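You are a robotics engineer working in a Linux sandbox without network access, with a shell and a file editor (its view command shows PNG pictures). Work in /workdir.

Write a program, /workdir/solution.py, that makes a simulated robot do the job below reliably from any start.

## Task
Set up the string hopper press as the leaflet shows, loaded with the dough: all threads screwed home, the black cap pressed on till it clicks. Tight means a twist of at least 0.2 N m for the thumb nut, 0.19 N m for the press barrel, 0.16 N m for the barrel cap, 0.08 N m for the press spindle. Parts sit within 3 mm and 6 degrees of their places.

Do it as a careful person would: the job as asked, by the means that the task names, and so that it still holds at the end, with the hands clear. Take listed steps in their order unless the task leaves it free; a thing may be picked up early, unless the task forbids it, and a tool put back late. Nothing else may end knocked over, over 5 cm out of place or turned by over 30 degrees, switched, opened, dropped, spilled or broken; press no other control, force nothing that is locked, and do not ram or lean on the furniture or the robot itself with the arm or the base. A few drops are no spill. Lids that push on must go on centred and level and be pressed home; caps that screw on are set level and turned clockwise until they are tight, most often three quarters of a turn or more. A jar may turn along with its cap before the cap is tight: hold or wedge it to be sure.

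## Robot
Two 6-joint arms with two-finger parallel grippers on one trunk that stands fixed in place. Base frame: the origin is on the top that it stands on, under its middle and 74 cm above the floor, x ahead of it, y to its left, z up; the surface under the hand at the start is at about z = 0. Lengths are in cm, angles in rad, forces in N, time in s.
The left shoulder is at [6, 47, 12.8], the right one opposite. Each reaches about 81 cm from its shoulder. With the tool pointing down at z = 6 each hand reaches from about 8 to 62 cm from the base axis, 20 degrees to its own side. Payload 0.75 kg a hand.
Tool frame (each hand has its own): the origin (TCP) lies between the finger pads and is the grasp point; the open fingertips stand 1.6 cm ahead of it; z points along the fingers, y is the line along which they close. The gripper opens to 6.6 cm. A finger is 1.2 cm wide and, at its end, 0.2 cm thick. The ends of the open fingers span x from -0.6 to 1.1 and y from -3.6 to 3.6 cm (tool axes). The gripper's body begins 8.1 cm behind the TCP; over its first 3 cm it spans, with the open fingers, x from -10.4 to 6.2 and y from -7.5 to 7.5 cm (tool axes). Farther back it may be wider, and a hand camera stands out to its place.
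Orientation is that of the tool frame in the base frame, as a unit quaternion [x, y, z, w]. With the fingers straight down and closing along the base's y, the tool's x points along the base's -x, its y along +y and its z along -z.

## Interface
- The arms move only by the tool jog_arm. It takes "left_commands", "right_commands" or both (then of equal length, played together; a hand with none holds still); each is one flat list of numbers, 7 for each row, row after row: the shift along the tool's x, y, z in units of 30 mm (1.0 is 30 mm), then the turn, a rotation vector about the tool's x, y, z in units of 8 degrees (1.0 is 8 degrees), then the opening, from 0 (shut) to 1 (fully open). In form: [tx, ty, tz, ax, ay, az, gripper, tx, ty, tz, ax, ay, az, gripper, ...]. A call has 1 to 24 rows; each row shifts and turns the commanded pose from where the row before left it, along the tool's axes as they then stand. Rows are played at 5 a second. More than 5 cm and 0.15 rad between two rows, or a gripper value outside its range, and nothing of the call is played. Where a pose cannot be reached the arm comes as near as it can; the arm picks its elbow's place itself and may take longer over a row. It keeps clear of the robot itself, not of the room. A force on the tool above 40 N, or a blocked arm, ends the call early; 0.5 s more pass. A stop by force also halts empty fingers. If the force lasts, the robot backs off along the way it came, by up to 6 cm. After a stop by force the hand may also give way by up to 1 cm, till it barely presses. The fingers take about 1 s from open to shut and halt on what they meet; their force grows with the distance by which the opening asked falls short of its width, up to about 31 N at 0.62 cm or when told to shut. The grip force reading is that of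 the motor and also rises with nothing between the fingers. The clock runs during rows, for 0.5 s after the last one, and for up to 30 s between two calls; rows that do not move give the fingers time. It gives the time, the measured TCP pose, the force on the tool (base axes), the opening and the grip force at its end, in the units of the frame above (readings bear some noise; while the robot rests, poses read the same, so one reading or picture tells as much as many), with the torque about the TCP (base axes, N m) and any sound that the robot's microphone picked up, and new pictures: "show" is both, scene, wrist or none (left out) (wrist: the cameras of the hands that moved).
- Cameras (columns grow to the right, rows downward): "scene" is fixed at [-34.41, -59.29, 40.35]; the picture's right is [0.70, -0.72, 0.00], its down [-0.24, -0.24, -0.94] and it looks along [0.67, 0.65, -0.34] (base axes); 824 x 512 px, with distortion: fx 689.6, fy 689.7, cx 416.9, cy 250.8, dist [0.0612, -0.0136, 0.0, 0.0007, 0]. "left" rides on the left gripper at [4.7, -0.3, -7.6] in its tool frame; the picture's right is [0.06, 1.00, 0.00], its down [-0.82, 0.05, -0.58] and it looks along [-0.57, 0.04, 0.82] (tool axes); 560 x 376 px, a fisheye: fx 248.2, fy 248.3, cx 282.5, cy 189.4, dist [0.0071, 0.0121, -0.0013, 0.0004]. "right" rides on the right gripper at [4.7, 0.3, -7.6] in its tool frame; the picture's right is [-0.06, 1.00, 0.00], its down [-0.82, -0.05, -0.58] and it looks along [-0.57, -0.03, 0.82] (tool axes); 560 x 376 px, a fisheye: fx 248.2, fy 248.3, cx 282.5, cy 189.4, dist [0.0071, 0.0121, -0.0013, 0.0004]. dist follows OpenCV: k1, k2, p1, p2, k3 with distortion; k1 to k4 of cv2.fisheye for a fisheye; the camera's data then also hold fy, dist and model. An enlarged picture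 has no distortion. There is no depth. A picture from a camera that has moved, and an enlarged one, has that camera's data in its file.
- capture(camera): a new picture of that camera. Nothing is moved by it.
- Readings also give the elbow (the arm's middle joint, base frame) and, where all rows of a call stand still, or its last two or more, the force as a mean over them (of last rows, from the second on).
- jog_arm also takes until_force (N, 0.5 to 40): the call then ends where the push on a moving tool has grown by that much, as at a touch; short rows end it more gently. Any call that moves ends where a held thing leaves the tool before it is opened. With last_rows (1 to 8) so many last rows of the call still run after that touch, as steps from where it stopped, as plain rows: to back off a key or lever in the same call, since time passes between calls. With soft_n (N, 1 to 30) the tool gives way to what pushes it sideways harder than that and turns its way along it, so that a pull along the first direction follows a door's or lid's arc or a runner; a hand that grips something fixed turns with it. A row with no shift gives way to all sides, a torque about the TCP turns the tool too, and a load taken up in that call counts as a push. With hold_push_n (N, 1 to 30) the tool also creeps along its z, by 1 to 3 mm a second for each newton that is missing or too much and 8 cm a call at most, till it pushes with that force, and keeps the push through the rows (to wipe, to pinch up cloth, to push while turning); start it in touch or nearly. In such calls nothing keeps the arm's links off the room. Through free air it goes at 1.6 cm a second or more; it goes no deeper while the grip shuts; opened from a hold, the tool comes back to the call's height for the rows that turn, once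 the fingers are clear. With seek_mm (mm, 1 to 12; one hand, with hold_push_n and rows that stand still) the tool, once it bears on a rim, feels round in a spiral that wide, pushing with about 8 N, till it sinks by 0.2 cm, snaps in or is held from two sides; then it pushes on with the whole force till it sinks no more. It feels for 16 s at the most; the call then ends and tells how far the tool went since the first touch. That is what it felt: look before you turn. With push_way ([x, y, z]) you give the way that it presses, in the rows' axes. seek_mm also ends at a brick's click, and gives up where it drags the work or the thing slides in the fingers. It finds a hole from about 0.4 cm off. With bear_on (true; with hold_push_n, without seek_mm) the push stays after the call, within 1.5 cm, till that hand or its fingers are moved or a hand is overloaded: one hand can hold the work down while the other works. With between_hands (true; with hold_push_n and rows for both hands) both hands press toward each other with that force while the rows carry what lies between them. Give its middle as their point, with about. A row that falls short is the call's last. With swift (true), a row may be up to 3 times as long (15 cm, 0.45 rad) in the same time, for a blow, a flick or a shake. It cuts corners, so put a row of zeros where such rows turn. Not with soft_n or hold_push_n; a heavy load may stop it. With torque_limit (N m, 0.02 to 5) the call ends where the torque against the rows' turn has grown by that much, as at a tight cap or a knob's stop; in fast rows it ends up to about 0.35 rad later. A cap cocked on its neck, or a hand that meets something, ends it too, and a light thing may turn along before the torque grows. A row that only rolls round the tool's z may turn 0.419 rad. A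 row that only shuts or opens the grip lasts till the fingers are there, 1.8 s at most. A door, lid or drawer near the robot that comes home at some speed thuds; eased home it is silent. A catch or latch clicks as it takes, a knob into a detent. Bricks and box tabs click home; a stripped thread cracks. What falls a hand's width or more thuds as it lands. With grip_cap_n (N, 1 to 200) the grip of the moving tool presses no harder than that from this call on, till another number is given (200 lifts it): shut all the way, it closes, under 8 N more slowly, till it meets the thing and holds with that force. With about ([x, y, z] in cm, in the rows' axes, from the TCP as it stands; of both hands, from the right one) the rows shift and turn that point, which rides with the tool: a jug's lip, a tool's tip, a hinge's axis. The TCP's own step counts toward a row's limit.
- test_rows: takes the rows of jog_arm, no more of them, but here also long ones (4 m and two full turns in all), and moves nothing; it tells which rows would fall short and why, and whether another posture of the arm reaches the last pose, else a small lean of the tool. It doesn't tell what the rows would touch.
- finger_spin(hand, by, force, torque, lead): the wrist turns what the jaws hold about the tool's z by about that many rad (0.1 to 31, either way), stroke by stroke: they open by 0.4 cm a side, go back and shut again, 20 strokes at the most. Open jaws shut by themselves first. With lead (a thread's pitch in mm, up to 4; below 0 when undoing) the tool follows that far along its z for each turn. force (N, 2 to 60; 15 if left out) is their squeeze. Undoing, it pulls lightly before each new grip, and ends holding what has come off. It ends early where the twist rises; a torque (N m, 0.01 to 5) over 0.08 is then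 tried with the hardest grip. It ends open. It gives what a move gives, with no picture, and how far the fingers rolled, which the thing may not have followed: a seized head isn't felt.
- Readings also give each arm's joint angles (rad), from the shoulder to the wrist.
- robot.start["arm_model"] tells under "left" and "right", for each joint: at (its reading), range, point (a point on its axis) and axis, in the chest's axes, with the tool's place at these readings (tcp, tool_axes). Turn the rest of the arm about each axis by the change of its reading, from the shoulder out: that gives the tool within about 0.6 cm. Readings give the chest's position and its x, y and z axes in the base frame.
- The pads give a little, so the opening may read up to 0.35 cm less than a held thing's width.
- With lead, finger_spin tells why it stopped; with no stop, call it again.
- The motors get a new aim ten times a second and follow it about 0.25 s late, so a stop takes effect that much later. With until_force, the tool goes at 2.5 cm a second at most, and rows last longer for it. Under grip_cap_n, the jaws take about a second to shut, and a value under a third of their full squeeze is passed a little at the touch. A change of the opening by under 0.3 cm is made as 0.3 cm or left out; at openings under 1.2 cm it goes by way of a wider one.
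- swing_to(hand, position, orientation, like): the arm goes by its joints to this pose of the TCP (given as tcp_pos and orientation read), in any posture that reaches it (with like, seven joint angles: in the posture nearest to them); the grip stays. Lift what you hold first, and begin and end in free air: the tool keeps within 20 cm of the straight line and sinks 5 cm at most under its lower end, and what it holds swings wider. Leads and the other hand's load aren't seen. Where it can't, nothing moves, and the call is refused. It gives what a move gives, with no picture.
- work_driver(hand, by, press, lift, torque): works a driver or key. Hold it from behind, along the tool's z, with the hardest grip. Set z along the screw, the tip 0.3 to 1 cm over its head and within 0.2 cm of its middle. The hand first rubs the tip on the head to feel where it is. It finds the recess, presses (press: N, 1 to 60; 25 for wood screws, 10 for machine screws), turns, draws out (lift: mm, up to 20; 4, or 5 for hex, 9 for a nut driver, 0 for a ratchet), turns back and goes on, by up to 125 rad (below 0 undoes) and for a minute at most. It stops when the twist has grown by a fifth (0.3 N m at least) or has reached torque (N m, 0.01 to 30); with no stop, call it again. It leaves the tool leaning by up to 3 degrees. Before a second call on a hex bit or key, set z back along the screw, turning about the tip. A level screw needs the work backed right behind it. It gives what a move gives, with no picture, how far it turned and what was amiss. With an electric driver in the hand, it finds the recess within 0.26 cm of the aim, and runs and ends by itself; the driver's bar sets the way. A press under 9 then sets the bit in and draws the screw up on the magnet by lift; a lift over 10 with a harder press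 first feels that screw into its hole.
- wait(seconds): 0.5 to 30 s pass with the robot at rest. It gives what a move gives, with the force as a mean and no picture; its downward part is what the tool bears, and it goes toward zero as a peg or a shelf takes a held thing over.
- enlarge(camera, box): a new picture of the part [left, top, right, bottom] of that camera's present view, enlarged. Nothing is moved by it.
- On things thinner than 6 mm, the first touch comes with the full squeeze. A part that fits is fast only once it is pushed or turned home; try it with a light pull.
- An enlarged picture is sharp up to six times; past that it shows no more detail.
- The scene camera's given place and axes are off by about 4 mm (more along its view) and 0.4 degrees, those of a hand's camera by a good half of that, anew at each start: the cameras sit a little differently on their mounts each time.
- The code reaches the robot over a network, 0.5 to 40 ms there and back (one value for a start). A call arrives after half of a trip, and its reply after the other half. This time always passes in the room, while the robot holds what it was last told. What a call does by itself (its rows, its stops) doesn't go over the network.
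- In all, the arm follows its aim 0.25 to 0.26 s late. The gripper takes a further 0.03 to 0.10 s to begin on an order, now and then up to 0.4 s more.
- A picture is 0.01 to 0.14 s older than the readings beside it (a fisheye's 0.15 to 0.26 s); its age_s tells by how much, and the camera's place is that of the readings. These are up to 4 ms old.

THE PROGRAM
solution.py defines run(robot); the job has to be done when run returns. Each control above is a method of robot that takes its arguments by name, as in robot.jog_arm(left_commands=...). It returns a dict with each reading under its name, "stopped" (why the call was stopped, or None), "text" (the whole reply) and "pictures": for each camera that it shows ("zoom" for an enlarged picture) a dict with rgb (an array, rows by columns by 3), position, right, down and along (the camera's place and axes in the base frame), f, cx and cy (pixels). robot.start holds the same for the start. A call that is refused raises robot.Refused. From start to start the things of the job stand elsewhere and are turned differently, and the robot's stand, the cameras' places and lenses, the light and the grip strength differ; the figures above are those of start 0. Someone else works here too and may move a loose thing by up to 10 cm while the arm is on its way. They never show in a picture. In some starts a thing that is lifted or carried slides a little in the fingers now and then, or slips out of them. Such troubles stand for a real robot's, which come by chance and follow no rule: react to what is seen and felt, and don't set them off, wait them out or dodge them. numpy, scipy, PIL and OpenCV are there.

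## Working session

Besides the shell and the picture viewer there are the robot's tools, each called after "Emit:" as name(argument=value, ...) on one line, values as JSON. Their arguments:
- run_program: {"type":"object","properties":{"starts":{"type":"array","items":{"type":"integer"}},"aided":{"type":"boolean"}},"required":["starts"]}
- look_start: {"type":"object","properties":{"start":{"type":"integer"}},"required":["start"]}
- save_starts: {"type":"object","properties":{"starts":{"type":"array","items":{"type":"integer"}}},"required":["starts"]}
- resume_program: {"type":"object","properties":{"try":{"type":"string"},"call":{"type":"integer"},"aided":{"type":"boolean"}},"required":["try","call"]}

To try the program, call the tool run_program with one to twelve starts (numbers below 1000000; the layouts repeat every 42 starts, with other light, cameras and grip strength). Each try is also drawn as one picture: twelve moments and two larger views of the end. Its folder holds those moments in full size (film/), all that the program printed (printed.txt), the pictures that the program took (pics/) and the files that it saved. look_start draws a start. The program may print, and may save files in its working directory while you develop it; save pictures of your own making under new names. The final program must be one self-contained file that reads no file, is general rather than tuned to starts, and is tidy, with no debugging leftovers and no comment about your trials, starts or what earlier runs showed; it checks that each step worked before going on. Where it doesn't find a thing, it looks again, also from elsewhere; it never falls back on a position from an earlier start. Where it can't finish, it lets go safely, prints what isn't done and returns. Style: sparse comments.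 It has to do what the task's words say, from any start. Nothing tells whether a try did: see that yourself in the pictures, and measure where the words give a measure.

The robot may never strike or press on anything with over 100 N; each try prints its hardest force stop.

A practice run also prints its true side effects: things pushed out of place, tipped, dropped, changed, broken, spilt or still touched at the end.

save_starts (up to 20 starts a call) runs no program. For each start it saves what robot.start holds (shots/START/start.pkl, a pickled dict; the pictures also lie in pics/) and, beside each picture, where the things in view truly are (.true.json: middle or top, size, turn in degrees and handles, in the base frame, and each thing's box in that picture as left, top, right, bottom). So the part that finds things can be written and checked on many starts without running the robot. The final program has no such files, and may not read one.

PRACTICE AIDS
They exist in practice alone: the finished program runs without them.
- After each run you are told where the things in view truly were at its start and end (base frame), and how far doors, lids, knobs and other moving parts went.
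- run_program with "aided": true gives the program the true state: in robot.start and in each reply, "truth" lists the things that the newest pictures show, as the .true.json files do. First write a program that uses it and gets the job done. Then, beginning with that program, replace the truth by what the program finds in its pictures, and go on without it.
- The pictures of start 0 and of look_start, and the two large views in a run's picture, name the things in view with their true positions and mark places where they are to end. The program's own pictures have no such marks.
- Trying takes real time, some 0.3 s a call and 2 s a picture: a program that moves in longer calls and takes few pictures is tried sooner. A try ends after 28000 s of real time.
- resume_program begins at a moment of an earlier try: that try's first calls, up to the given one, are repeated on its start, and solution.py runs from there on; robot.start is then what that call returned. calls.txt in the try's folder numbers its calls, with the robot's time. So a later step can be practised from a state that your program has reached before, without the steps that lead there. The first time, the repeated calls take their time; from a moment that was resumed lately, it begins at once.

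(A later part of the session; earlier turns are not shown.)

```bash
cd /workdir && cat src/g_spot.py
```

```text
# ---------------------------------------------------------------- finding things

Patch = namedtuple("Patch", "wide pixels place colours whole")
WORK_AREA = Block((-3, -54, -9), (62, 65, 9))


def find_boards(views):
    """Where the two pale boards lie, to which the rest of the furniture belongs."""
    grid = np.mgrid[0:68:0.4, -60:68:0.4, 0.8:1].transpose(1, 2, 3, 0)[:, :, 0]
    slopes = np.zeros(grid.shape[:2] + (2,))
    for view in views:
        light, seen = view.sample(view.light(1.0)[1], grid)
        light[~seen | (norm(grid - view.pose[:3, 3], axis=2) > 2.5 * view.pose[2, 3])] = np.nan
        slopes += np.nan_to_num(np.clip(np.dstack(np.gradient(light)), -0.25, 0.25))
    slopes = cv2.GaussianBlur(slopes, (0, 0), 1.0)
    shifts, best = np.mgrid[-35:25, -45:35].reshape(2, -1).T, (-np.inf, None)
    rims = [np.linspace(square(1), np.roll(square(1), -1, 0), 21, axis=1) * (b.high - b.low)[:2] / 2
            + (b.high + b.low)[:2] / 2 for b in BOARDS]
    points, inward = np.concatenate(rims).reshape(-1, 2), np.tile(np.repeat([(0, -1), (1, 0), (0, 1), (-1, 0)], 21, 0), (2, 1))
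    for yaw in np.arange(-8, 8.1, 1) * DEG:
        R = about_z(yaw)[:2, :2]
        cells = np.round((points @ R.T - grid[0, 0, :2]) / 0.4).astype(int) + shifts[:, None]
        cells = np.clip(cells, 0, np.array(grid.shape[:2]) - 1)
        score = (slopes[cells[..., 0], cells[..., 1]] * (inward @ R.T)).sum((1, 2)) * (1 - abs(yaw))
        if score.max() > best[0]:
            best = score.max(), shift(*shifts[score.argmax()] * 0.4) @ spin(yaw)
    anchor, boards = best[1], Shape(*BOARDS, colour="white")
    return refine(views, boards, anchor, belief(anchor, (1, 1, 0.01), (1e-4, 1e-4, 0.03)), 6.0, finest=1.5).pose


def fit_boards(room, views):
    """Measures each board by itself, in the views of the arm on its side."""
    for k, (arm, board) in enumerate(zip(room.arms, BOARDS)):
        middle = frame(p=(board.low + board.high) / 2)
        shape, guess = Shape((board, inverse(middle)), colour="white"), room.boards[k] @ middle
        prior = belief(guess, (1.5, 1.5, 0.05), (0.002, 0.002, 0.05))
        fit = max((refine([view for view in views if view.arm is arm], shape, guess, prior, slack, finest=1.5)
                   for slack in (7.0, 14.0, 24.0)), key=Fit.merit)
        note("board", arm, fit, guess)
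        if fit.score > 0.45 and fit.count > 200:
            room.boards[k] = fit.pose @ inverse(middle)


def floor_height(room, points):
    """The height of the wood under some points, and which wood it is: table, board or base."""
    flat = np.reshape(points, (-1, 3)) * (1, 1, 0) + 0.45 * Z
    wood = 1 * (Shape(*zip(BOARDS, room.boards)).distance(flat) < 0)
    wood[PLATE_SOLID.distance(carry(inverse(room.base), flat)) < 0] = 2
    return np.array([0, 0.9, PLATE])[wood], wood


def strangeness(room, view, known):
    """How far each pixel's hue is from that of the woods round it; zero where nothing is sought."""
    r, g, b = view.light(0.8)
    hue, pixels = cv2.merge([r - g, g - b]), np.indices(r.shape)[::-1].reshape(2, -1).T
    ground, eye = view.ground(pixels, 0.9), view.pose[:3, 3]
    sought = (view.free.ravel() > 0) & (norm(ground - eye, axis=1) < 2.0 * eye[2]) & view.shows(pixels, 0)
    view.inner = cv2.erode(np.uint8(sought.reshape(r.shape)), np.ones((9, 9), np.uint8)) > 0
    sought &= WORK_AREA.distance(carry(inverse(room.anchor), ground)) < 0
    sought[sought] = known.first_hit(eye, ground[sought] - eye) > 1.1
    sought = cv2.erode(sought.reshape(r.shape).astype(np.uint8), np.ones((5, 5), np.uint8)) > 0
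    wood, far = floor_height(room, ground)[1].reshape(r.shape), np.full(r.shape, 9.0)
    for k in range(3):
        own = sought & (wood == k)
        if own.sum() > 300:
            woody = own & (hue[..., 0] > 0.06) & (hue[..., 0] < 0.65) & (hue[..., 1] < 0.8)
            usual = np.median(hue[woody if woody.any() else own], 0)
            for _ in range(3):
                weight = np.float32(own * np.exp(-(norm(hue - usual, axis=2) / 0.1) ** 2))[..., None]
                total = cv2.blur(cv2.blur(np.dstack([hue * weight, weight]), (41, 41)), (41, 41))
                usual = (total[..., :2] + 0.01 * usual) / (total[..., 2:] + 0.01)
            near = cv2.dilate(np.uint8(wood == k), np.ones((25, 25), np.uint8)) > 0
            far = np.where(near, np.minimum(far, norm(hue - usual, axis=2) / (0.3 + norm(usual, axis=2))), far)
    return np.where(sought & (far < 9), far, 0)


def patches(room, view, known):
    """Patches of a wide view that are neither wood nor anything known."""
    strange, found = strangeness(room, view, known), []
    brush = cv2.getStructuringElement(cv2.MORPH_ELLIPSE, (int(0.3 * view.f[0] / view.pose[2, 3]) * 2 + 1,) * 2)
    mask = cv2.morphologyEx(np.uint8(strange > 0.2), cv2.MORPH_OPEN, np.ones((2, 2), np.uint8))
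    view.strange = cv2.morphologyEx(cv2.morphologyEx(mask, cv2.MORPH_CLOSE, brush), cv2.MORPH_OPEN, brush)
    count, labels = cv2.connectedComponents(cv2.morphologyEx(view.strange, cv2.MORPH_CLOSE, brush))
    for k in range(1, count):
        own = labels == k
        pixels = np.argwhere(own)[:, ::-1]
        place = view.ground(pixels.mean(0), 2.0)
        area = len(pixels) * (norm(place - view.pose[:3, 3]) / view.f[0]) ** 2
        if area > 1.2 and (strange[own] > 0.27).mean() * area > 0.6:
            areas = {name: share.mean() * area for name, share in hues(view, pixels).items()}
            found.append(Patch(view, pixels, place, areas, view.inner[own].all()))
    return found


# each kind's least area in its own hue (square cm), its tilts at rest on level ground, its other likely tilts,
# those that it has only after a fall, and the step between the attitudes that are tried
Look = namedtuple("Look", "least resting leaning fallen step")
LOOKS = {
    **{name: Look(0.5, [0, 90, 180], [14, 28], [45, 65, 90, 135, 160, 180], 18) for name in NESTS},
    "steel disc": Look(2, [0, 90, 180], [12, 24, 36], [50, 70, 90, 135, 160], 15),
    "saucer": Look(8, [0, 180], [8, 16], [26, 38], 10),
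    "bridge": Look(8, [0], [0], [12, 26], 6),
    "nut": Look(0.3, [0, 90, 180], [15, 32, 50, 70, 110, 160], [], 18),
    "dough": Look(2, [0, 90], [15, 45, 60, 75], [30], 15),
    "barrel": Look(8, [0, 93.6, 180], [12, 72, 84, 104], [26, 42, 58, 120], 12),
    "piston": Look(0.3, [0, 90, 129], [14, 28, 42], [65, 110, 155, 180], 15),
    "cap": Look(0.8, [0, 90, 134, 180], [12, 24], [42, 65, 110, 157], 15),
    "spindle": Look(0.8, [80.5], [60, 70, 92, 104], [0, 15, 30, 45, 120], 9),
    "wheel": Look(4, [0, 180], [14], [30, 50, 70, 150, 166], 15),
    "black cap": Look(0.5, [0, 90, 180], [18, 35, 55, 72, 110], [], 20),
}
BORE = Lathe([(0, 0), (2.4, 0), (2.4, 8.5), (0, 8.5)])
OUTLINES = {kind: surface_balls(shape, 0.5)[:, :3] for kind, shape in SHAPES.items()}


def attitudes(kind, tilts):
    step = LOOKS[kind].step
    turns = np.arange(0, 360 / FOLDS[kind], min(step, 15)) if kind in FOLDS and kind != "spindle" else [0]
    return [turn(heading(a) * t * DEG) @ about_z(b * DEG) for t in tilts for b in turns
            for a in np.linspace(0, 2 * np.pi, max(1, int(360 / step * np.sin(t * DEG))), endpoint=False)]


def stature(kind, R):
    """How high a part's middle is over what it lies on."""
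    return -((OUTLINES[kind] - SHAPES[kind].middle) @ R[2]).min()


def oddness(room, kind, pose):
    """How unlikely it is that a part lies like this."""
    slant = min(tilt(pose), np.pi - tilt(pose)) / DEG if kind == "dough" else tilt(pose) / DEG
    middle = carry(pose, SHAPES[kind].middle)
    ledge = np.ptp(floor_height(room, middle + 1.2 * (carry(pose, OUTLINES[kind]) - middle))[0]) > 0
    leaning = abs(np.subtract(LOOKS[kind].resting, slant)).min() > 3
    return leaning * (0.02 if ledge else 0.12) + 0.15 * (slant > 115 or slant > 60 and kind in ("piston", "cap", "steel disc", *NESTS))


def worth(fit):
    return (fit.score - 0.1) * (min(fit.count, 400) / 200) ** 0.3


def at_scale(view, point, scale):
    """The view made smaller, to no less than `scale` pixels a cm at a point."""
    return view.reduced(max(1, int(view.f[0] / norm(point - view.pose[:3, 3]) / scale)))


def proposals(room, views, kind, place, reach, accept=lambda R: True, others=None):
    """Fits of a kind of part in all its likely attitudes; `place` gives its middle for each of them."""
    shape, look, found = SHAPES[kind], LOOKS[kind], []
    handled = any(thing.handled and thing.kind == kind and thing.seat is None for thing in room.things.values())
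    for tilts, give in (([t for t in look.resting if t not in look.fallen], 0.01), (look.leaning + handled * look.fallen, 0.15)):
        guesses = [frame(R, place(R) - R @ shape.middle) for R in attitudes(kind, tilts) if accept(R)]
        for view in views if guesses else []:
            middle = carry(guesses[0], shape.middle)
            small = at_scale(view, middle, max(34 / shape.radius, 6))
            pixels = reach * small.f[0] / norm(middle - view.pose[:3, 3])
            for start, guess in search(small, shape, guesses, pixels, None, 2, 3, 4.0):
                found.append(refine([at_scale(v, middle, 20) for v in views], shape, start.pose,
                                    belief(guess, (3, 3, 0.4), (give, give, 0.15), np.eye(3)), 4.0, others, guess, 4.0))
    return found


def covered(patch, shape, pose):
    """The share of a shape's image that is not wood, and the pixels of the patch that this image covers."""
    wide, inside = patch.wide, silhouette(patch.wide, shape, pose)
    rays = wide.rays_out(patch.pixels[::len(patch.pixels) // 300 + 1]) @ pose[:3, :3]
    hit = np.isfinite(shape.first_hit(carry(inverse(pose), wide.pose[:3, 3]), rays))
    return wide.strange[inside[:, 1], inside[:, 0]].sum() / (len(inside) + 1), hit


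def candidates(room, patch, view, kinds):
    """The few parts and poses that look most like one patch."""
    floor, middle, found = floor_height(room, patch.place)[0][0], patch.pixels.mean(0), []
    spread = norm(patch.wide.ground(patch.pixels, 2.0) - patch.place, axis=1).max()
    for kind in kinds:
        shape, own = SHAPES[kind], []
        if patch.colours[HUES[kind]] >= LOOKS[kind].least:
            place = lambda R: patch.wide.ground(middle, floor + 0.1 + stature(kind, R))
            for fit in proposals(room, [view], kind, place, max(1.2, spread - 0.5 * shape.radius)):
                filled, claim = covered(patch, shape, fit.pose)
                own.append((worth(fit) + 0.5 * (filled + claim.mean()) - oddness(room, kind, fit.pose), kind, fit.pose))
        found += sorted(own, key=lambda c: -c[0])[:2]
    return sorted(found, key=lambda c: -c[0])[:6]


def identify(room, looks, kinds):
    """Weighs each candidate against all close-ups of its place; returns the kinds and poses that explain them best."""
    weighed = []
    for value, kind, pose in [c for look in looks for c in candidates(room, *look, sorted(set(kinds)))]:
        shape, values, claims, poses = SHAPES[kind], [], {}, []
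        middle = carry(pose, shape.middle)
        for k, (patch, view) in enumerate(looks if value > 0.7 else []):
            if norm(patch.place - middle) < 9 and view.shows(view.project(middle)) and covered(patch, shape, pose)[1].any():
                fit = refine([at_scale(view, middle, 20)], shape, pose, belief(pose, 0.25, 0.02), 7.0, spacing=4.0)
                filled, claims[k] = covered(patch, shape, fit.pose)
                values.append(worth(fit) + 0.5 * (filled + claims[k].mean()))
                poses.append(difference(fit.pose, pose))
        if values:
            value = (np.mean(values) + np.median(values)) / 2 - 0.08 / len(values) - oddness(room, kind, pose)
            weighed.append((value, kind, stepped(pose, np.mean(poses, 0)), claims))
    wanted, taken, found = list(kinds), {}, []
    for value, kind, pose, claims in sorted(weighed, key=lambda c: -c[0]):
        shared = np.mean([(claim & taken.get(k, False)).sum() / (claim.sum() + 1) for k, claim in claims.items()])
        if kind in wanted and value > 0.95 and shared < 0.4:
            wanted.remove(kind)
            taken.update({k: claim | taken.get(k, False) for k, claim in claims.items()})
            found.append((kind, pose, value))
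    return found


class Finder:
    STATIONS = [(17, 22), (37, 33), (22, -19), (39, -27), (36, 3), (14, 33), (30, -38), (30, 46), (46, -10), (15, -5)]

    def __init__(self, room, eyes):
        self.room, self.eyes, self.views = room, eyes, deque(maxlen=12)

    def rolled(self, arm, q, rolls):
        """Goes to the same place with the wrist rolled to each angle in turn, where there is room."""
        room = self.room
        for roll in rolls:
            joints = np.r_[q[:5], roll]
            if room.clearance(arm, joints, room.body(arm), room.solids())[0] > 1.2 and room.allowed(arm, joints, 1.0):
                room.travel(arm, joints)
                arm.rest()
                yield roll

    def over(self, point, height):
        """The nearer free arm that can look down on a point, and its joints."""
        for arm in sorted(self.room.arms, key=lambda arm: norm(arm.shoulder - point)):
            if not arm.load:
                self.room.make_way(arm)
                arm.grip(WIDEST)
                q = vantage(self.room, arm, point, (0, 0, height), (0, 15, 30, 45))
                if q is not None:
                    return arm, q
        return None, None

    def find_base(self, near, yaws):
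        """Looks round over a place, and over others beside it, for the base with all that sits on it."""
        shape, steps, views = self.room.assembly()[1], np.linspace(-12, 12, 6), []
        guesses = [shift(near[0] + x, near[1] + y) @ spin(yaw) for x in steps for y in steps for yaw in yaws]
        for offset in ((0, 0), (-7, 5), (6, -5)):
            arm, q = self.over(np.r_[np.add(near[:2], offset), 0], max(24, shape.high[2] + 6))
            fits = []
            for _ in self.rolled(arm, q, np.array([2.1, 0, -2.1]) * np.sign(arm.q[5])) if arm else []:
                views.append(arm.picture())
                fits.append(match(views[-1:], shape, guesses, 1.4, 0.1, keep=10))
                note("base", arm, fits[-1], guesses[0])
                if fits[-1].score > 0.6 and fits[-1].count > 200:
                    break
            best = max(fits, key=Fit.merit, default=Fit(None))
            if best.score > 0.4:
                self.room.set_base(best.pose)
                self.eyes.base_lost = False
                return views
        raise Trouble("the base is nowhere to be seen")

    def scan(self, place, height, looks):
        """Looks round from over a place and takes a close-up of each patch that is not known."""
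        room, first = self.room, len(looks)
        arm, q = self.over(np.r_[place[:2], 0], height)
        barrel = room.things["barrel"].pose
        known = Shape(*room.fixed(), *[piece for piece in room.loose() if piece[0] is not PLATE_SOLID.pieces[0][0]],
                      *[(BORE, barrel)] * (barrel is not None))
        for _ in self.rolled(arm, q, np.array([2.1, 0, -2.1]) * np.sign(arm.q[5])) if arm else []:
            wide = arm.picture()
            self.views.append(wide)
            for patch in patches(room, wide, known):
                near = [k for k, (old, _) in enumerate(looks) if norm(old.place - patch.place) < 3]
                poor = [k for k in near if not looks[k][0].whole]
                fresh = not near or patch.whole and len(near) - len(poor) < 3 and all(k in poor for k in near if k >= first)
                if fresh and norm(patch.place - wide.pose[:3, 3]) < 1.55 * wide.pose[2, 3]:
                    rim = wide.ground(cv2.convexHull(np.int32(patch.pixels))[:, 0], 2.0)
                    looks.append((patch, arm.picture(rim, 14)))

    def name(self, looks, things):
        whole = [look for look in looks if look[0].whole
                 or not any(other.whole and norm(other.place - look[0].place) < 4 for other, _ in looks)]
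        found = identify(self.room, whole, [thing.kind for thing in things])
        note("found", self.room.arms[0], found, whole)
        for kind, pose, _ in found:
            next(thing for thing in things if thing.kind == kind and thing.pose is None).pose = pose
        return [look[0].place for look in whole
                if all(norm(carry(pose, SHAPES[kind].middle) - look[0].place) > SHAPES[kind].radius * 0.5 for kind, pose, _ in found)]

    def lost(self):
        return [thing for thing in self.room.things.values()
                if thing.pose is None and all(arm.load is not thing for arm in self.room.arms)]

    def survey(self):
        """Finds all loose parts anew; where one is missing, looks again from elsewhere."""
        for thing in self.room.things.values():
            if thing.seat is None:
                thing.lose()
        stations = carry(self.room.anchor, np.c_[self.STATIONS, np.zeros(len(self.STATIONS))])
        for places, height in ((stations[:4], 26), (stations[4:7], 22), (stations[7:], 24)):
            looks = []
            for place in places if self.lost() else []:
                self.scan(place, height, looks)
            if height == 26:
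                fit_boards(self.room, self.views)
            odd, looks = self.name(looks, self.lost()), []
            for k, place in enumerate(odd if self.lost() else []):
                if all(norm(place - other) > 12 for other in odd[:k]):
                    self.scan(place, 18, looks)
            self.name(looks, self.lost())
        self.room.make_way(None)

    def rummage(self, thing, centre):
        """Seeks a part by its edges alone, on and between the known things round a place; returns its likeliest poses."""
        room, kind, views, fits = self.room, thing.kind, [], []
        centre, near = np.r_[centre[:2], 2], norm(centre[:2] - room.base[:2, 3]) < 14
        arm, q = self.over(centre, max(15, room.assembly()[1].high[2] + 3) if near else 15)
        for _ in self.rolled(arm, q, np.array([2.1, 0, -2.1]) * np.sign(arm.q[5])) if arm else []:
            if near and not views:
                self.eyes.station(arm)
            view = arm.picture(around(centre, 13))
            width = int(0.17 * view.f[0] / norm(centre - view.pose[:3, 3]) + 0.5)
            for pixel in outline(view, Shape(*room.loose()), np.eye(4), 2.0)[1]:
                cv2.circle(view.free, pixel.round().astype(int), width, 0, -1)
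            views.append(view)
        solids, known, eye = room.solids(), Shape(*room.loose()), centre + 300 * Z
        rays = np.mgrid[-12:12.1, -12:12.1, :1].reshape(3, -1).T - eye[2] * Z
        tops = eye + rays * np.minimum(Shape(*zip(BOARDS, room.boards), *room.rests(), *known.pieces).first_hit(eye, rays), 1)[:, None]
        cells = np.unique(np.round((tops - centre) / (5, 5, 2.5)), axis=0, return_inverse=True)[1].ravel()
        for k in range(cells.max() + 1):
            top = tops[cells == k].mean(0)
            if norm((top - centre)[:2]) < 13:
                fits += [tinted(fit, views, kind, known) for fit in proposals(room, views, kind, lambda R: top + stature(kind, R) * Z, 3.0)]
        poses, found = [], []
        for fit in sorted(fits, key=worth, reverse=True)[:60]:
            fit = refine(views, thing.shape, fit.pose, belief(fit.pose, 0.5, 0.1), 3.0, known, spacing=4.0)
            points = carry(fit.pose, OUTLINES[kind])
            if -0.45 < min(solids.distance(points).min(), points[:, 2].min()) < 0.7:
                found.append(tinted(fit, views, kind, known))
        for fit in sorted(found, key=worth, reverse=True):
            if all(norm(carry(fit.pose - pose, thing.shape.middle)) > 1.5 for pose in poses) and len(poses) < 3:
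                note("rummage " + thing.name, arm, fit, fit.pose, views[0], thing.shape, known, views)
                poses += [fit.pose] * (fit.score > 0.25)
        return poses

    def leads(self, thing, last):
        """Tries one way after another to find a part; yields whenever it has a pose, telling whether that is a mere guess."""
        for offsets, height, centre in (([(-5, -3), (6, 4)], 20, last), ([(8, -9), (-6, 10)], 26, None), ([], 0, self.room.base[:3, 3])):
            looks = []
            for offset in offsets:
                self.scan(last[:2] + offset, height, looks)
            self.name(looks, [thing]) if offsets else self.survey()
            yield False
            for thing.pose in self.rummage(thing, centre) if centre is not None and thing.handled else []:
                yield True

    def study(self, thing, sure=False):
        """Measures from two sides how a part lies; tells whether it is there."""
        if thing.pose is None:
            return False
        room, shape, middle, axis = self.room, thing.shape, thing.middle(), thing.pose[:3, 2]
        arm, q = self.over(middle, 4 + 1.3 * shape.radius)
        rolls = [q[5], wrap(q[5] + np.pi) * 0.93] if arm else []
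        views = [self.eyes.close_up(arm, shape, thing.pose, 1.5) for _ in self.rolled(arm, q, rolls)]
        if views:
            small, others = [at_scale(view, middle, 20) for view in views], self.eyes.cover([thing])
            value = lambda fit: worth(fit) - oddness(room, thing.kind, fit.pose)
            fits = proposals(room, views, thing.kind, lambda R: middle, 1.2, lambda R: abs(R[:, 2] @ axis) > 0.6, others)
            fits = sorted(fits, key=value)[-2:] + [match(small, shape, [thing.pose], 0.5, 0.1, others)]
            fits = [polish(small, shape, fit, fit.pose, 0.5, (0.15, 0.15, 1.0), others) for fit in fits]
            fit = max((tinted(fit, small, thing.kind, others) for fit in fits), key=value)
            if tilt(fit.pose) < 4 * DEG:
                fit.pose = righted(fit.pose, shape.middle)
            note("study " + thing.name, arm, fit, thing.pose, small[0], shape, others, views)
            if fit.score < thing.proof(sure):
                thing.pose, thing.searches = None, thing.searches + (not sure)
                return False
            thing.pose = fit.pose
        room.make_way(None)
        return True

    def locate(self, thing):
        """Makes sure of how a part lies, searching for it where it has gone."""
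        thing.last = thing.last if thing.pose is None else thing.middle()
        if thing.misses < 2 and self.study(thing):
            return
        thing.pose, thing.misses = None, 0
        thing.leads = thing.leads or self.leads(thing, thing.last)
        if not any(self.study(thing, guessed) for guessed in thing.leads):
            thing.leads = None
            raise Trouble(f"the {thing.name} is nowhere to be seen")
```

```bash
cd /workdir && cat src/h_hands.py src/g_sight.py
```

```text
# ---------------------------------------------------------------- taking, setting down and screwing

# where the pads meet a part's axis (from above, from the side), its width there, and how far the tips go past
Grip = namedtuple("Grip", "kind height leaning_height width past force play endwise", defaults=(31, 1.3, False))
GRIPS = {grip.kind: grip for grip in [
    *[Grip(name, 0.75, 0.7, 4.0, 0.4, 20) for name in NESTS], Grip("steel disc", 0.83, 0.78, 4.0, 0.33, 20),
    Grip("saucer", 1.63, 1.85, 0.12, 0.4), Grip("bridge", 0.24, 0.24, 5.58, 0.6), Grip("nut", 1.2, 1.2, 2.75, 0.85),
    Grip("dough", 3.2, 2.8, 2.9, 1.0, 2.5, 1.8), Grip("barrel", 7.5, 4.6, 4.8, 0.9), Grip("piston", 2.4, 2.2, 1.38, 0.45),
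    Grip("cap", 2.6, 2.6, 2.57, 0.6), Grip("spindle", 5.07, 5.07, 2.76, 0.7), Grip("wheel", 1.2, 1.2, 2.61, 0.4),
    Grip("black cap", 0.8, 0.8, 2.0, 0.45)]}
OTHER_HOLDS = {"spindle": [(3.2, 1.35), (2.0, 1.35)], "barrel": [(2.8, 4.8), (6.2, 4.8)], "piston": [(0.75, 4.0)],
               "cap": [(1.2, 5.7), (0.5, 5.7)], "dough": [(1.6, 2.9)], **{name: [(0.3, 4.0)] for name in [*NESTS, "steel disc"]}}
Thread = namedtuple("Thread", "pitch length tight")
THREADS = {"nut": Thread(0.125, 0.77, 0.2), "barrel": Thread(0.2, 0.62, 0.19), "cap": Thread(0.2, 0.6, 0.16),
           "spindle": Thread(0.4, 2.05, 0.08)}
TIPS, PAD_MIDDLE, STROKE = 1.55, 0.36, 2.85
FLIP = np.diag([-1.0, 1, -1, 1])


def makeshifts(kind):
    """The usual grip, and others by which a part may be got out of a tight place."""
    usual, length = GRIPS[kind], SHAPES[kind].high[2]
    grips = [usual] + [usual._replace(height=height, leaning_height=height, width=width, past=min(usual.past, 0.3 * width))
                       for height, width in OTHER_HOLDS.get(kind, [])]
    if kind in ("nut", "black cap", "dough", "piston", "cap"):
        grips.append(usual._replace(height=length / 2, width=length - 0.3 * (kind == "dough"), endwise=True))
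    return grips + [grip._replace(play=grip.play - 0.75) for grip in grips]


def grasps(grip, leans):
    """Tool frames in a part's own frame, and what speaks against each."""
    kind, frames, drawbacks = grip.kind, [], []
    for lean in [lean for lean in leans if not (grip.endwise and lean)]:
        place = shift(z=grip.leaning_height if abs(lean) > 20 else grip.height) @ spin(grip.endwise * np.pi / 2, X)
        if kind == "saucer":
            place = shift(0, 4.45) @ place @ spin(-15 * DEG, X)
        pad = shift(-0.07 if kind in THREADS and not lean else -PAD_MIDDLE, 0, grip.past - TIPS)
        for back in (0, min(0.5, grip.past - 0.1)):
            for half in (0, np.pi) if kind == "saucer" or grip.endwise else (0,):
                for roll in (0, np.pi) if kind == "bridge" else np.arange(24) * np.pi / 12:
                    frames.append(spin(roll) @ place @ spin(lean * DEG, Y) @ FLIP @ spin(half) @ pad @ shift(z=-back))
                    drawbacks.append(abs(lean) / 15 + 2.5 * (back > 0))
    return np.reshape(frames, (-1, 4, 4)), np.array(drawbacks)


def likenesses(kind):
    """The turns that leave a part looking the same."""
    folds = FOLDS[kind] if kind in FOLDS and kind != "spindle" else 24
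    return np.array([spin(2 * np.pi * k / folds) for k in range(folds)])


def approach_gap(grip, leaving=False):
    return min(grip.width + (0.55 if leaving and grip == GRIPS["piston"] else grip.play), WIDEST)


def in_line(thing):
    """Whether a roll of the wrist turns the load about its own axis."""
    middle = carry(thing.in_hand, (0, 0, thing.grip.height))
    return angle_between(thing.in_hand[:3, 2], -Z) < 3 * DEG and norm(middle[:2] - (0.07, 0)) < 0.3


class Hands:
    def __init__(self, room, eyes):
        self.room, self.eyes = room, eyes

    def costs(self, arm, poses, lift):
        """Joints and strain for tool poses that also have to be reached from `lift` cm above."""
        q, reached = arm.solve(poses)
        above = poses.copy()
        above[..., 2, 3] += lift
        high, also = arm.solve(above)
        good = reached & also & (abs(high - q).max(-1) < 0.8) & (poses[..., 2, 2] < -0.4) & (abs(poses[..., 2, 1]) < 0.75)
        return q, np.where(good, np.maximum(strain(q), strain(high)), np.inf)

    def room_for(self, arm, pose, grip, solids, links=True, leaving=False):
        """How clear the open hand stays on its way in to a pose."""
        q, reached = arm.solve([pose @ shift(z=-back) for back in (3.5, 1.2, 0)])
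        if not reached.all():
            return -1
        space = self.room.clearance(arm, q, hand_balls(approach_gap(grip, leaving)), solids, 1.0, links).min()
        if links and space > -0.6 and not (self.room.allowed(arm, q[:1], 0.7) and self.room.allowed(arm, q[1:], 0.7)):
            return -1
        return space

    def room_to_take(self, arm, thing, grip, pose, grasp, solids):
        own = self.room_for(arm, pose @ grasp, grip, thing.shape.placed(pose), False) + 0.3
        return own if own < 0 else min(own, self.room_for(arm, pose @ grasp, grip, solids) + thing.leeway)

    def plan(self, thing, grip, pose, goal, leans, lift):
        """The best arm and grasp for taking a thing that lies at a pose to its goal."""
        frames, drawbacks = grasps(grip, leans)
        goals, options = goal @ likenesses(thing.kind), []
        for arm in self.room.arms:
            taking = self.costs(arm, pose @ frames, 3.0)[1] + drawbacks
            for k in np.flatnonzero(np.isfinite(taking)):
                setting = self.costs(arm, goals @ frames[k], lift)[1]
                if np.isfinite(setting).any():
                    options.append((taking[k] + setting.min(), arm, frames[k], setting))
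        there, best = self.room.solids([thing]), None
        for cost, arm, grasp, setting in sorted(options, key=lambda option: option[0]):
            if best and cost > best[0]:
                break
            space = self.room_to_take(arm, thing, grip, pose, grasp, there)
            for k in np.argsort(setting)[:12] if space > 0.05 else []:
                if np.isfinite(setting[k]) and self.room_for(arm, goals[k] @ grasp, grip, there, True, True) > -0.1:
                    cost += setting[k] - setting.min() + 4 * max(0.6 - space, 0)
                    if not best or cost < best[0]:
                        best = cost, arm, grasp, goals[k]
                    break
        return best

    def ease(self, arm, thing, grip, pose, lean, lift):
        """The least cost of holding a thing at a pose with one lean of the hand."""
        frames, drawbacks = grasps(grip, [lean])
        costs, solids = self.costs(arm, pose @ frames, lift)[1] + drawbacks / 2, self.room.solids([thing])
        for k in np.argsort(costs):
            if np.isfinite(costs[k]) and self.room_to_take(arm, thing, grip, pose, frames[k], solids) > 0.05:
                return costs[k]
        return np.inf

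    def holds(self, arm, grip):
        return abs(arm.gap - grip.width) < (0.6 if grip.kind == "dough" else 0.45) and arm.gap > 0.04 and not arm.slipped

    def close(self, arm, thing):
        grip, held = thing.grip, inverse(arm.tool()) @ thing.pose
        arm.slipped = False
        arm.grip(0, grip.force, 2)
        if not self.holds(arm, grip):
            thing.misses += 1
            arm.grip(approach_gap(grip, True), rows=2)
            raise Trouble(f"the fingers missed the {thing.name}")
        if thing.kind != "saucer":
            held[1, 3] -= carry(held, (0, 0, grip.height))[1]
        thing.lose()
        arm.load, thing.in_hand, thing.handled = thing, held, True
        thing.leeway, thing.misses, thing.leads = 0, 0, None

    def take(self, arm, thing, grip, grasp):
        """Measures the thing from just above it, closes the fingers on it and lifts it."""
        self.room.make_way(arm)
        thing.grip = grip
        arm.grip(max(approach_gap(grip), 4.5), 200)
        for _ in range(3):
            before = thing.pose
            self.room.travel(arm, arm.solve(thing.pose @ grasp @ shift(z=-3.5))[0])
            arm.rest()
            self.eyes.loose_thing(arm, thing)
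            grasp = grasp if thing.kind == "bridge" else unspun(thing.pose, before) @ grasp
            if norm(difference(thing.pose @ grasp, before @ grasp)[:3]) < 1.2:
                break
        goal = thing.pose @ grasp
        arm.opening = approach_gap(grip) / WIDEST
        arm.line(goal @ shift(z=-1.6))
        arm.settle(goal @ shift(z=-1.6), (0, 0, 1), 0.2, 0.5, 0.03, 4, goal[:3, 2])
        arm.line(goal @ shift(z=-0.1), 0.5)
        arm.settle(goal, (0, 0, 1), 0.06 if thing.kind in THREADS else 0.12, 0.1, 0.02, 10, goal[:3, 2])
        note("settled", arm, goal)
        arm.rest()
        note("rested", arm, goal)
        self.close(arm, thing)
        note("grip", arm, goal)
        arm.line(moved(arm.tool(), 3.0 * Z), 1.0)
        arm.rest()
        self.eyes.held_thing(arm)

    def placing(self, arm, goal, lift, wound=False):
        """Of all the turns of the load that look the same at the goal, the one the arm manages best."""
        thing, solids = arm.load, self.room.solids()
        poses = goal @ likenesses(thing.kind) @ inverse(thing.in_hand)
        q, cost = self.costs(arm, poses, lift)
        cost = cost + (abs(q[:, 5] + 2.5) if wound else norm((q - arm.q) * LEVERS, axis=1) / 100)
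        space = np.array([self.room_for(arm, pose, thing.grip, solids, True, True) if np.isfinite(c) else -1
                          for pose, c in zip(poses, cost)])
        if space.max() < -0.25:
            raise Trouble(f"the {thing.name} cannot be set down as it is held")
        return likenesses(thing.kind)[np.argmin(np.where(space < -0.25, np.inf, cost - 4 * np.minimum(space, 0.6)))]

    def lower(self, arm, goal, heights, across=0.05):
        """Brings the load down over its goal, lining it up at each of the heights."""
        back, foot = inverse(arm.load.in_hand), arm.load.in_hand[:3, 3]
        for height in heights:
            arm.line(moved(goal, height * Z) @ back, 0.6)
            arm.settle(moved(goal, height * Z) @ back, foot, across, 0.15, 0.012)

    def height_over(self, arm, goal):
        return (arm.tool() @ arm.load.in_hand)[2, 3] - goal[2, 3]

    def dip(self, arm, mouth, depth):
        """Lowers the load into a mouth by the shoulder alone, so that it does not drift; tells whether it went in."""
        down = np.eye(6)[1] / norm(mouth[:2, 3] - arm.shoulder[:2])
        hover = arm.tool(arm.solve(mouth @ inverse(arm.load.in_hand))[0] - 0.25 * down)
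        arm.settle(hover, arm.load.in_hand[:3, 3], 0.05, 0.12, 0.012, 14)
        note("hover", arm, hover)
        arm.follow([arm.q + down * (self.height_over(arm, mouth) + depth)], 0.25)
        note("dip", arm, moved(mouth, -depth * Z) @ inverse(arm.load.in_hand), depth)
        return self.height_over(arm, mouth) < -depth / 2

    def sink(self, arm, goal, entry):
        """Feels the load into a mouth `entry` cm above its goal and presses it lightly in, stirring it where it sticks."""
        thing, ahead = arm.load, 0.14 * unit(cross(arm.tool()[:3, 1], Z))
        back, rock, deep = inverse(thing.in_hand), 0.5 * (thing.kind == "wheel"), entry > 0.6
        for offset in [0 * Z] + deep * [ahead, -ahead, cross(Z, ahead), cross(ahead, Z)]:
            if self.dip(arm, moved(goal, offset + entry * Z), 0.5 if deep else entry + 0.1):
                goal = moved(goal, offset)
                break
        for press, stir in ((0.05, 0), (0.3, 0), (0.3, 0.2), (0.4, 0.4))[not deep:]:
            if self.height_over(arm, goal) < (0.35 if deep and thing.kind != "nut" else 0.2) or arm.clicked:
                break
            depth = max(self.height_over(arm, goal) - 0.3, 0) if stir else 0
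            path = [moved(goal, stir * heading(a) * (a < 7) + (depth - press) * Z) @ spin(rock * stir * np.sin(2 * a) * (a < 7)) @ back
                    for a in np.arange(10 if stir else 1) * 0.8]
            arm.follow(arm.solve(path)[0], 0.25)
            note("sink", arm, goal @ back, press)
        arm.rest()
        off = difference(arm.tool() @ thing.in_hand, goal)
        if (off[2] > (0.3 if thing.kind == "nut" else 0.5) or norm(off[:2]) > 0.4) and not arm.clicked:
            raise Trouble(f"the {thing.name} does not go in")

    def press(self, arm):
        """Pushes the load straight down, harder each time, until it clicks."""
        start = arm.tool()
        for depth in np.arange(0.3, 1.9, 0.3):
            if not arm.clicked:
                arm.follow(arm.solve([moved(start, -depth * Z)])[0], 0.15)
                note("press", arm, start, depth)
        arm.rest()
        if not arm.clicked:
            raise Trouble(f"the {arm.load.name} does not click")

    def release(self, arm):
        thing = arm.load
        thing.pose, arm.load = arm.tool() @ thing.in_hand, None
        arm.grip(approach_gap(thing.grip, True), rows=2)

    def back_off(self, arm):
        arm.line(arm.tool() @ shift(z=-3.5), 0.8)
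        arm.rest()

    def set_down(self, arm, goal, turn_it=True):
        thing = arm.load
        goal = goal @ self.placing(arm, goal, 3.0) if turn_it else goal
        self.room.travel(arm, arm.solve(moved(goal, 2.5 * Z) @ inverse(thing.in_hand))[0])
        arm.rest()
        if turn_it:
            self.eyes.held_thing(arm)
        self.lower(arm, goal, [0.8], 0.3)
        arm.line(moved(goal, -0.2 * Z) @ inverse(thing.in_hand), 0.25)
        note("down", arm, goal @ inverse(thing.in_hand))
        arm.rest()
        self.release(arm)
        self.back_off(arm)

    def centre_on(self, arm, thing, axis):
        """Rolls the open hand back, sees the part from two sides on the way, and grips it on the roll axis."""
        grip, views = thing.grip, []
        pose = frame(axis, carry(thing.pose, (0, 0, grip.height))) @ shift(z=-grip.height)
        for roll in (np.pi - STROKE, -STROKE):
            arm.roll(roll - arm.q[5])
            views.append(self.eyes.close_up(arm, thing.shape, pose))
        others = self.eyes.cover([thing])
        fit = match(views, thing.shape, spins(thing.kind, pose), 0.2, (0.004, 0.004, 0.1), others)
        note("regrip", arm, fit, pose, views[-1], thing.shape, others)
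        if fit.score < 0.2:
            raise Trouble(f"the {thing.name} is not seen between the fingers")
        thing.pose, tool = fit.pose, arm.tool()
        goal = frame(swing(tool[:3, 2], -axis[:, 2]) @ tool[:3, :3], carry(fit.pose, (0, 0, grip.height)))
        goal = goal @ shift(-0.07, 0, grip.past - TIPS)
        if norm(difference(goal, tool)[:3]) > 0.8:
            arm.line(goal, 0.5)
        arm.settle(goal, (0, 0, 1), 0.06, 0.15, 0.015)
        note("centred", arm, goal)
        arm.rest()
        self.close(arm, thing)

    def stroke(self, arm, sink):
        """Turns the load clockwise as far as the wrist goes, bearing down on it; tells whether it got stiff."""
        for part in (0.5, 1.0):
            arm.follow(arm.solve([moved(arm.tool(), -sink / 2 * Z)])[0], 0.3)
            start = arm.q[5]
            stiff = arm.roll(part * (STROKE - start), 0.3, torque_limit=0.1)
            arm.load.turns += (arm.q[5] - start) / (2 * np.pi)
            note("stroke", arm, stiff)
            if stiff:
                return True
        return False

    def tighten(self, arm, tight):
        """Turns on in small steps till the twist is well past `tight` or the fingers slip; returns the twist reached."""
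        arm.rest(3)
        twists = []
        while len(twists) < 26 and arm.q[5] < 3.0:
            arm.roll(0.025)
            twists.append(arm.twist)
            note("tighten", arm, len(twists))
            if np.mean(twists[-2:]) > 1.6 * tight + 0.12 and len(twists) > 1:
                break
        arm.roll(-max(twists[-1], 0) / 10)
        return np.mean(sorted(twists)[-3:])

    def screw(self, arm, thing, goal):
        """Screws a part that sits on its thread down until it is tight."""
        thread, twists = THREADS[thing.kind], []
        for _ in range(int(thread.length / thread.pitch * 1.3) + 10):
            if not arm.load:
                self.centre_on(arm, thing, goal[:3, :3])
            try:
                stiff = self.stroke(arm, thread.pitch) and arm.q[5] < 2.35
                if stiff and (self.height_over(arm, goal) < 0.25 or thing.turns * thread.pitch > 0.7 * thread.length):
                    twists.append(self.tighten(arm, thread.tight))
                    thing.tight = max(twists) > thread.tight + (0.1 if len(twists) < 4 else 0.04)
                note("height", arm, self.height_over(arm, goal), thing.turns)
                arm.rest()
            finally:
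                self.release(arm)
                thing.seat = inverse(self.room.base) @ thing.pose
            arm.sync()
            if thing.tight:
                return self.back_off(arm)
        raise Trouble(f"the {thing.name} does not get tight")


# ---------------------------------------------------------------- looking at things

def around(point, radius):
    return point + radius * np.r_[np.eye(3), -np.eye(3)]


def tilt(pose):
    return angle_between(pose[:3, 2], Z)


def righted(pose, about=(0, 0, 0)):
    """The same pose with its axis straight up."""
    R = swing(pose[:3, 2], Z) @ pose[:3, :3]
    return frame(R, carry(pose, about) - R @ about)


def unspun(pose, like):
    """The turn about its own axis that makes a pose most like another."""
    R = pose[:3, :3].T @ like[:3, :3]
    return spin(np.arctan2(R[1, 0] - R[0, 1], R[0, 0] + R[1, 1]))


def spins(kind, pose):
    """The pose in all turns about its axis that look different."""
    period = 2 * np.pi / FOLDS.get(kind, 1)
    return [pose @ spin(wrap(a, period)) for a in (np.arange(0, period, 0.2) if kind in FOLDS and kind != "bridge" else [0])]


HUES = {**dict.fromkeys(SHAPES, "brass"), **dict.fromkeys(("steel disc", "saucer", "dough", "black cap"), "plain"), "wheel": "red"}


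def hues(view, pixels):
    """Which of some pixels have each of the kit's hues."""
    r, g, b = (channel[pixels[:, 1], pixels[:, 0]] for channel in view.light(0.8))
    return {"brass": (g - b > 0.5) & (r - g < 0.6), "red": r - g > 0.6, "plain": (r - g < 0.25) & (g - b < 0.25), "glare": g > 5.4}


def silhouette(view, shape, pose, others=None):
    """Pixels spread over the image of a shape."""
    corners, eye = view.project(carry(pose, shape.corners)), view.pose[:3, 3]
    grid = np.stack(np.meshgrid(*np.linspace(corners.min(0), corners.max(0), 28).T), -1).reshape(-1, 2)
    grid = grid[view.shows(grid)].round().astype(int)
    rays = view.rays_out(grid)
    depth = shape.first_hit(carry(inverse(pose), eye), rays @ pose[:3, :3])
    return grid[depth < (others.first_hit(eye, rays) if others else np.inf)]


def tinted(fit, views, kind, others=None):
    """Lowers the score of a fit whose surface has not the hue of the part."""
    votes = [np.ones(10)]
    for view in views:
        seen = hues(view, silhouette(view, SHAPES[kind], fit.pose, others))
        votes.append((1.0 * seen[HUES[kind]] - seen["plain" if HUES[kind] == "brass" else "brass"])[~seen["glare"]])
    return Fit(fit.pose, fit.score * np.clip(0.35 + 1.6 * np.concatenate(votes).mean(), 0, 1), fit.count, stray=fit.stray)


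class Eyes:
    def __init__(self, room):
        self.room, self.sightings, self.base_lost = room, Sightings(room.arms), False

    def cover(self, skip=()):
        """Whatever may hide something else from view."""
        pieces = self.room.loose(skip)
        for arm in self.room.arms:
            if arm.load and arm.load not in skip:
                pieces += arm.load.shape.placed(arm.tool() @ arm.load.in_hand).pieces
        return Shape(*pieces) if pieces else None

    def close_up(self, arm, shape, pose, margin=1.2):
        return arm.picture(around(carry(pose, shape.middle), max(4.0, 0.9 * shape.radius + margin)))

    def station(self, arm, place=0.5, skip=()):
        """Finds the base, with all that sits on it, in a new wide picture."""
        room, view = self.room, arm.picture()
        seated, shape = room.assembly(skip)
        level = righted(room.base)
        level[2, 3] = 0
        fit = match([view], shape, [level], (place, place, 0.3), (0.01, 0.01, 0.02 + 0.03 * place), self.cover(["base"] + seated))
        note("station", arm, fit, room.base)
        self.base_lost = fit.score < 0.35 or fit.count < 40
        if self.base_lost:
            raise Trouble("the base is not where it was")
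        room.set_base(fit.pose)

    def loose_thing(self, arm, thing):
        """Measures a thing from where the hand is."""
        view, others = self.close_up(arm, thing.shape, thing.pose), self.cover([thing])
        fit = match([view], thing.shape, [thing.pose], 0.6, (0.05, 0.05, 0.1), others)
        fit = polish([view], thing.shape, fit, thing.pose, 0.5, (0.1, 0.1, 1.0), others)
        if tilt(fit.pose) < 4 * DEG:
            level = righted(fit.pose, thing.shape.middle)
            fit = refine([view], thing.shape, level, belief(level, 0.6, (0.005, 0.005, 0.1)), 3.0, others)
        fit = tinted(fit, [view], thing.kind, others)
        note(thing.name, arm, fit, thing.pose, view, thing.shape)
        if fit.score < thing.proof():
            raise Trouble(f"the {thing.name} is not where it was")
        thing.pose = fit.pose

    def closely(self, view, shape, point, others, twist=0.006):
        """Fits a shape given in the base's axes near one of its points; the fit's pose is that of the base."""
        pivot = frame(p=point)
        shape, guess = shape.placed(inverse(pivot)), self.room.base @ pivot
        fit = match([view], shape, [guess], (0.15, 0.15, 0.08), (0.003, 0.003, twist), others)
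        if fit.score < 0.3:
            fit = max(fit, match([view], shape, [guess], (0.4, 0.4, 0.1), (0.003, 0.003, twist), others), key=Fit.merit)
        note("mate", view.arm, fit, guess, view, shape, others)
        fit.pose = fit.pose @ inverse(pivot)
        return fit

    def mate(self, arm, thing, mouth, radius):
        """Measures closely what a part is to go onto; returns where the base would be by that."""
        view = arm.picture(around(carry(self.room.base, mouth), radius))
        fit = self.closely(view, thing.shape.placed(thing.seat) if thing else BASE, mouth, self.cover([thing or "base"]),
                           0.1 if thing and thing.kind == "spindle" else 0.006)
        if fit.score < 0.25:
            raise Trouble("the place for the part is not seen")
        return fit.pose

    def seat_of(self, arm, thing):
        """Fits a part that sits on the base, against all else in the same close-up; the pose is in the base's axes."""
        room = self.room
        self.station(arm, skip=[thing])
        view, (seated, rest) = self.close_up(arm, thing.shape, thing.pose, 1.8), room.assembly([thing])
        fit = self.closely(view, rest, carry(thing.seat, thing.shape.middle), self.cover(["base"] + seated))
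        if fit.score > 0.3 and fit.count > 60:
            room.set_base(fit.pose)
        others = self.cover([thing])
        fit = match([view], thing.shape, spins(thing.kind, thing.pose), 0.2, (0.04, 0.04, 0.12), others)
        fit = tinted(polish([view], thing.shape, fit, thing.pose, 0.2, (0.06, 0.06, 1.0), others), [view], thing.kind, others)
        note("seat " + thing.name, arm, fit, thing.pose, view, thing.shape, others)
        fit.pose = inverse(room.base) @ fit.pose
        return fit

    def in_fingers(self, arm):
        """Fits the load as it was held, or as it may have slid or swung since; the pose is in the tool's axes."""
        thing, tool = arm.load, arm.tool()
        shape, pivot = thing.shape, frame(p=carry(inverse(thing.in_hand), (0.3, 0, 1.0)))
        if thing.kind == "dough":
            way = unit(thing.in_hand[1, :3] * (1, 1, 0))
            shape = Shape(Squashed(shape.pieces[0][0], way, min(arm.gap / 3.3, 1)), colour="white")
        shape, guess = shape.placed(inverse(pivot)), tool @ thing.in_hand @ pivot
        view = self.close_up(arm, shape, guess)
        swung = [turned(guess, tool[:3, 1] * a * DEG, (0, 0, 0)) for a in (0, 8, -8, 17, -17, 28, -28, 40, -40, 55, -55)]
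        fits = [match([view], shape, [guess], (0.15, 0.06, 0.12), (0.02, 0.04, 0.08), axes=tool[:3, :3]),
                match([view], shape, swung, (0.4, 0.12, 0.4), (0.05, 0.12, 0.12), axes=tool[:3, :3])]
        for fit in fits:
            note("held " + thing.name, arm, fit, guess, view, shape)
            fit.pose = inverse(tool) @ fit.pose @ inverse(pivot)
        return fits[fits[1].score > fits[0].score + 0.06]

    def held_thing(self, arm):
        """Measures how the load sits between the fingers."""
        thing, fit = arm.load, self.in_fingers(arm)
        if fit.score < min(thing.proof() - 0.05, 0.25):
            thing.searches += 1
            raise Trouble(f"the {thing.name} is not seen in the hand")
        thing.in_hand = fit.pose

    def check_hold(self, arm):
        thing, fit = arm.load, self.in_fingers(arm)
        slip = difference(fit.pose, thing.in_hand)
        if fit.score > 0.27 and thing.slides < 3 and (norm(slip[:2]) > 0.25 or abs(slip[2]) > 0.45 or norm(slip[3:5]) > 5 * DEG):
            thing.slides += 1
            raise Trouble(f"the {thing.name} has slid in the fingers")

    def outlook(self, arm, pose, points):
        """A free pose near this one from which the camera sees most of these points."""
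        room = self.room
        lens = arm.masked(arm.lens, arm.q, arm.gap)
        held = arm.load.shape.placed(inverse(arm.mount) @ arm.load.in_hand) if arm.load else None
        flat = unit(cross(pose[:3, 1], Z))
        flat, across = flat * np.sign(flat @ pose[:3, 0]), cross(Z, flat)
        shifts = np.array([up * Z - back * flat + side * across for up in (0, 2, 4) for back in (0, 2, 3.5, 5, 6.5)
                           for side in (0, -3, 3, -6, 6)])
        poses = np.array([moved(pose, by) for by in shifts])
        q, reached = arm.solve(poses)
        worth = []
        for M in poses:
            local = carry(inverse(M @ arm.mount), points)
            seen = lens.shows(lens.pixels(local), 8)
            worth.append((seen & (held.first_hit(np.zeros(3), local) > 1) if held else seen).mean())
        order = [k for k in np.argsort(0.04 * norm(shifts, axis=1) + 0.03 * strain(q) - worth) if reached[k]]
        balls, solids = room.body(arm), room.solids()
        for k in order:
            if room.clearance(arm, q[k], balls, solids)[0] > 0.7:
                return q[k]
        raise Trouble("no free place to look from")
```

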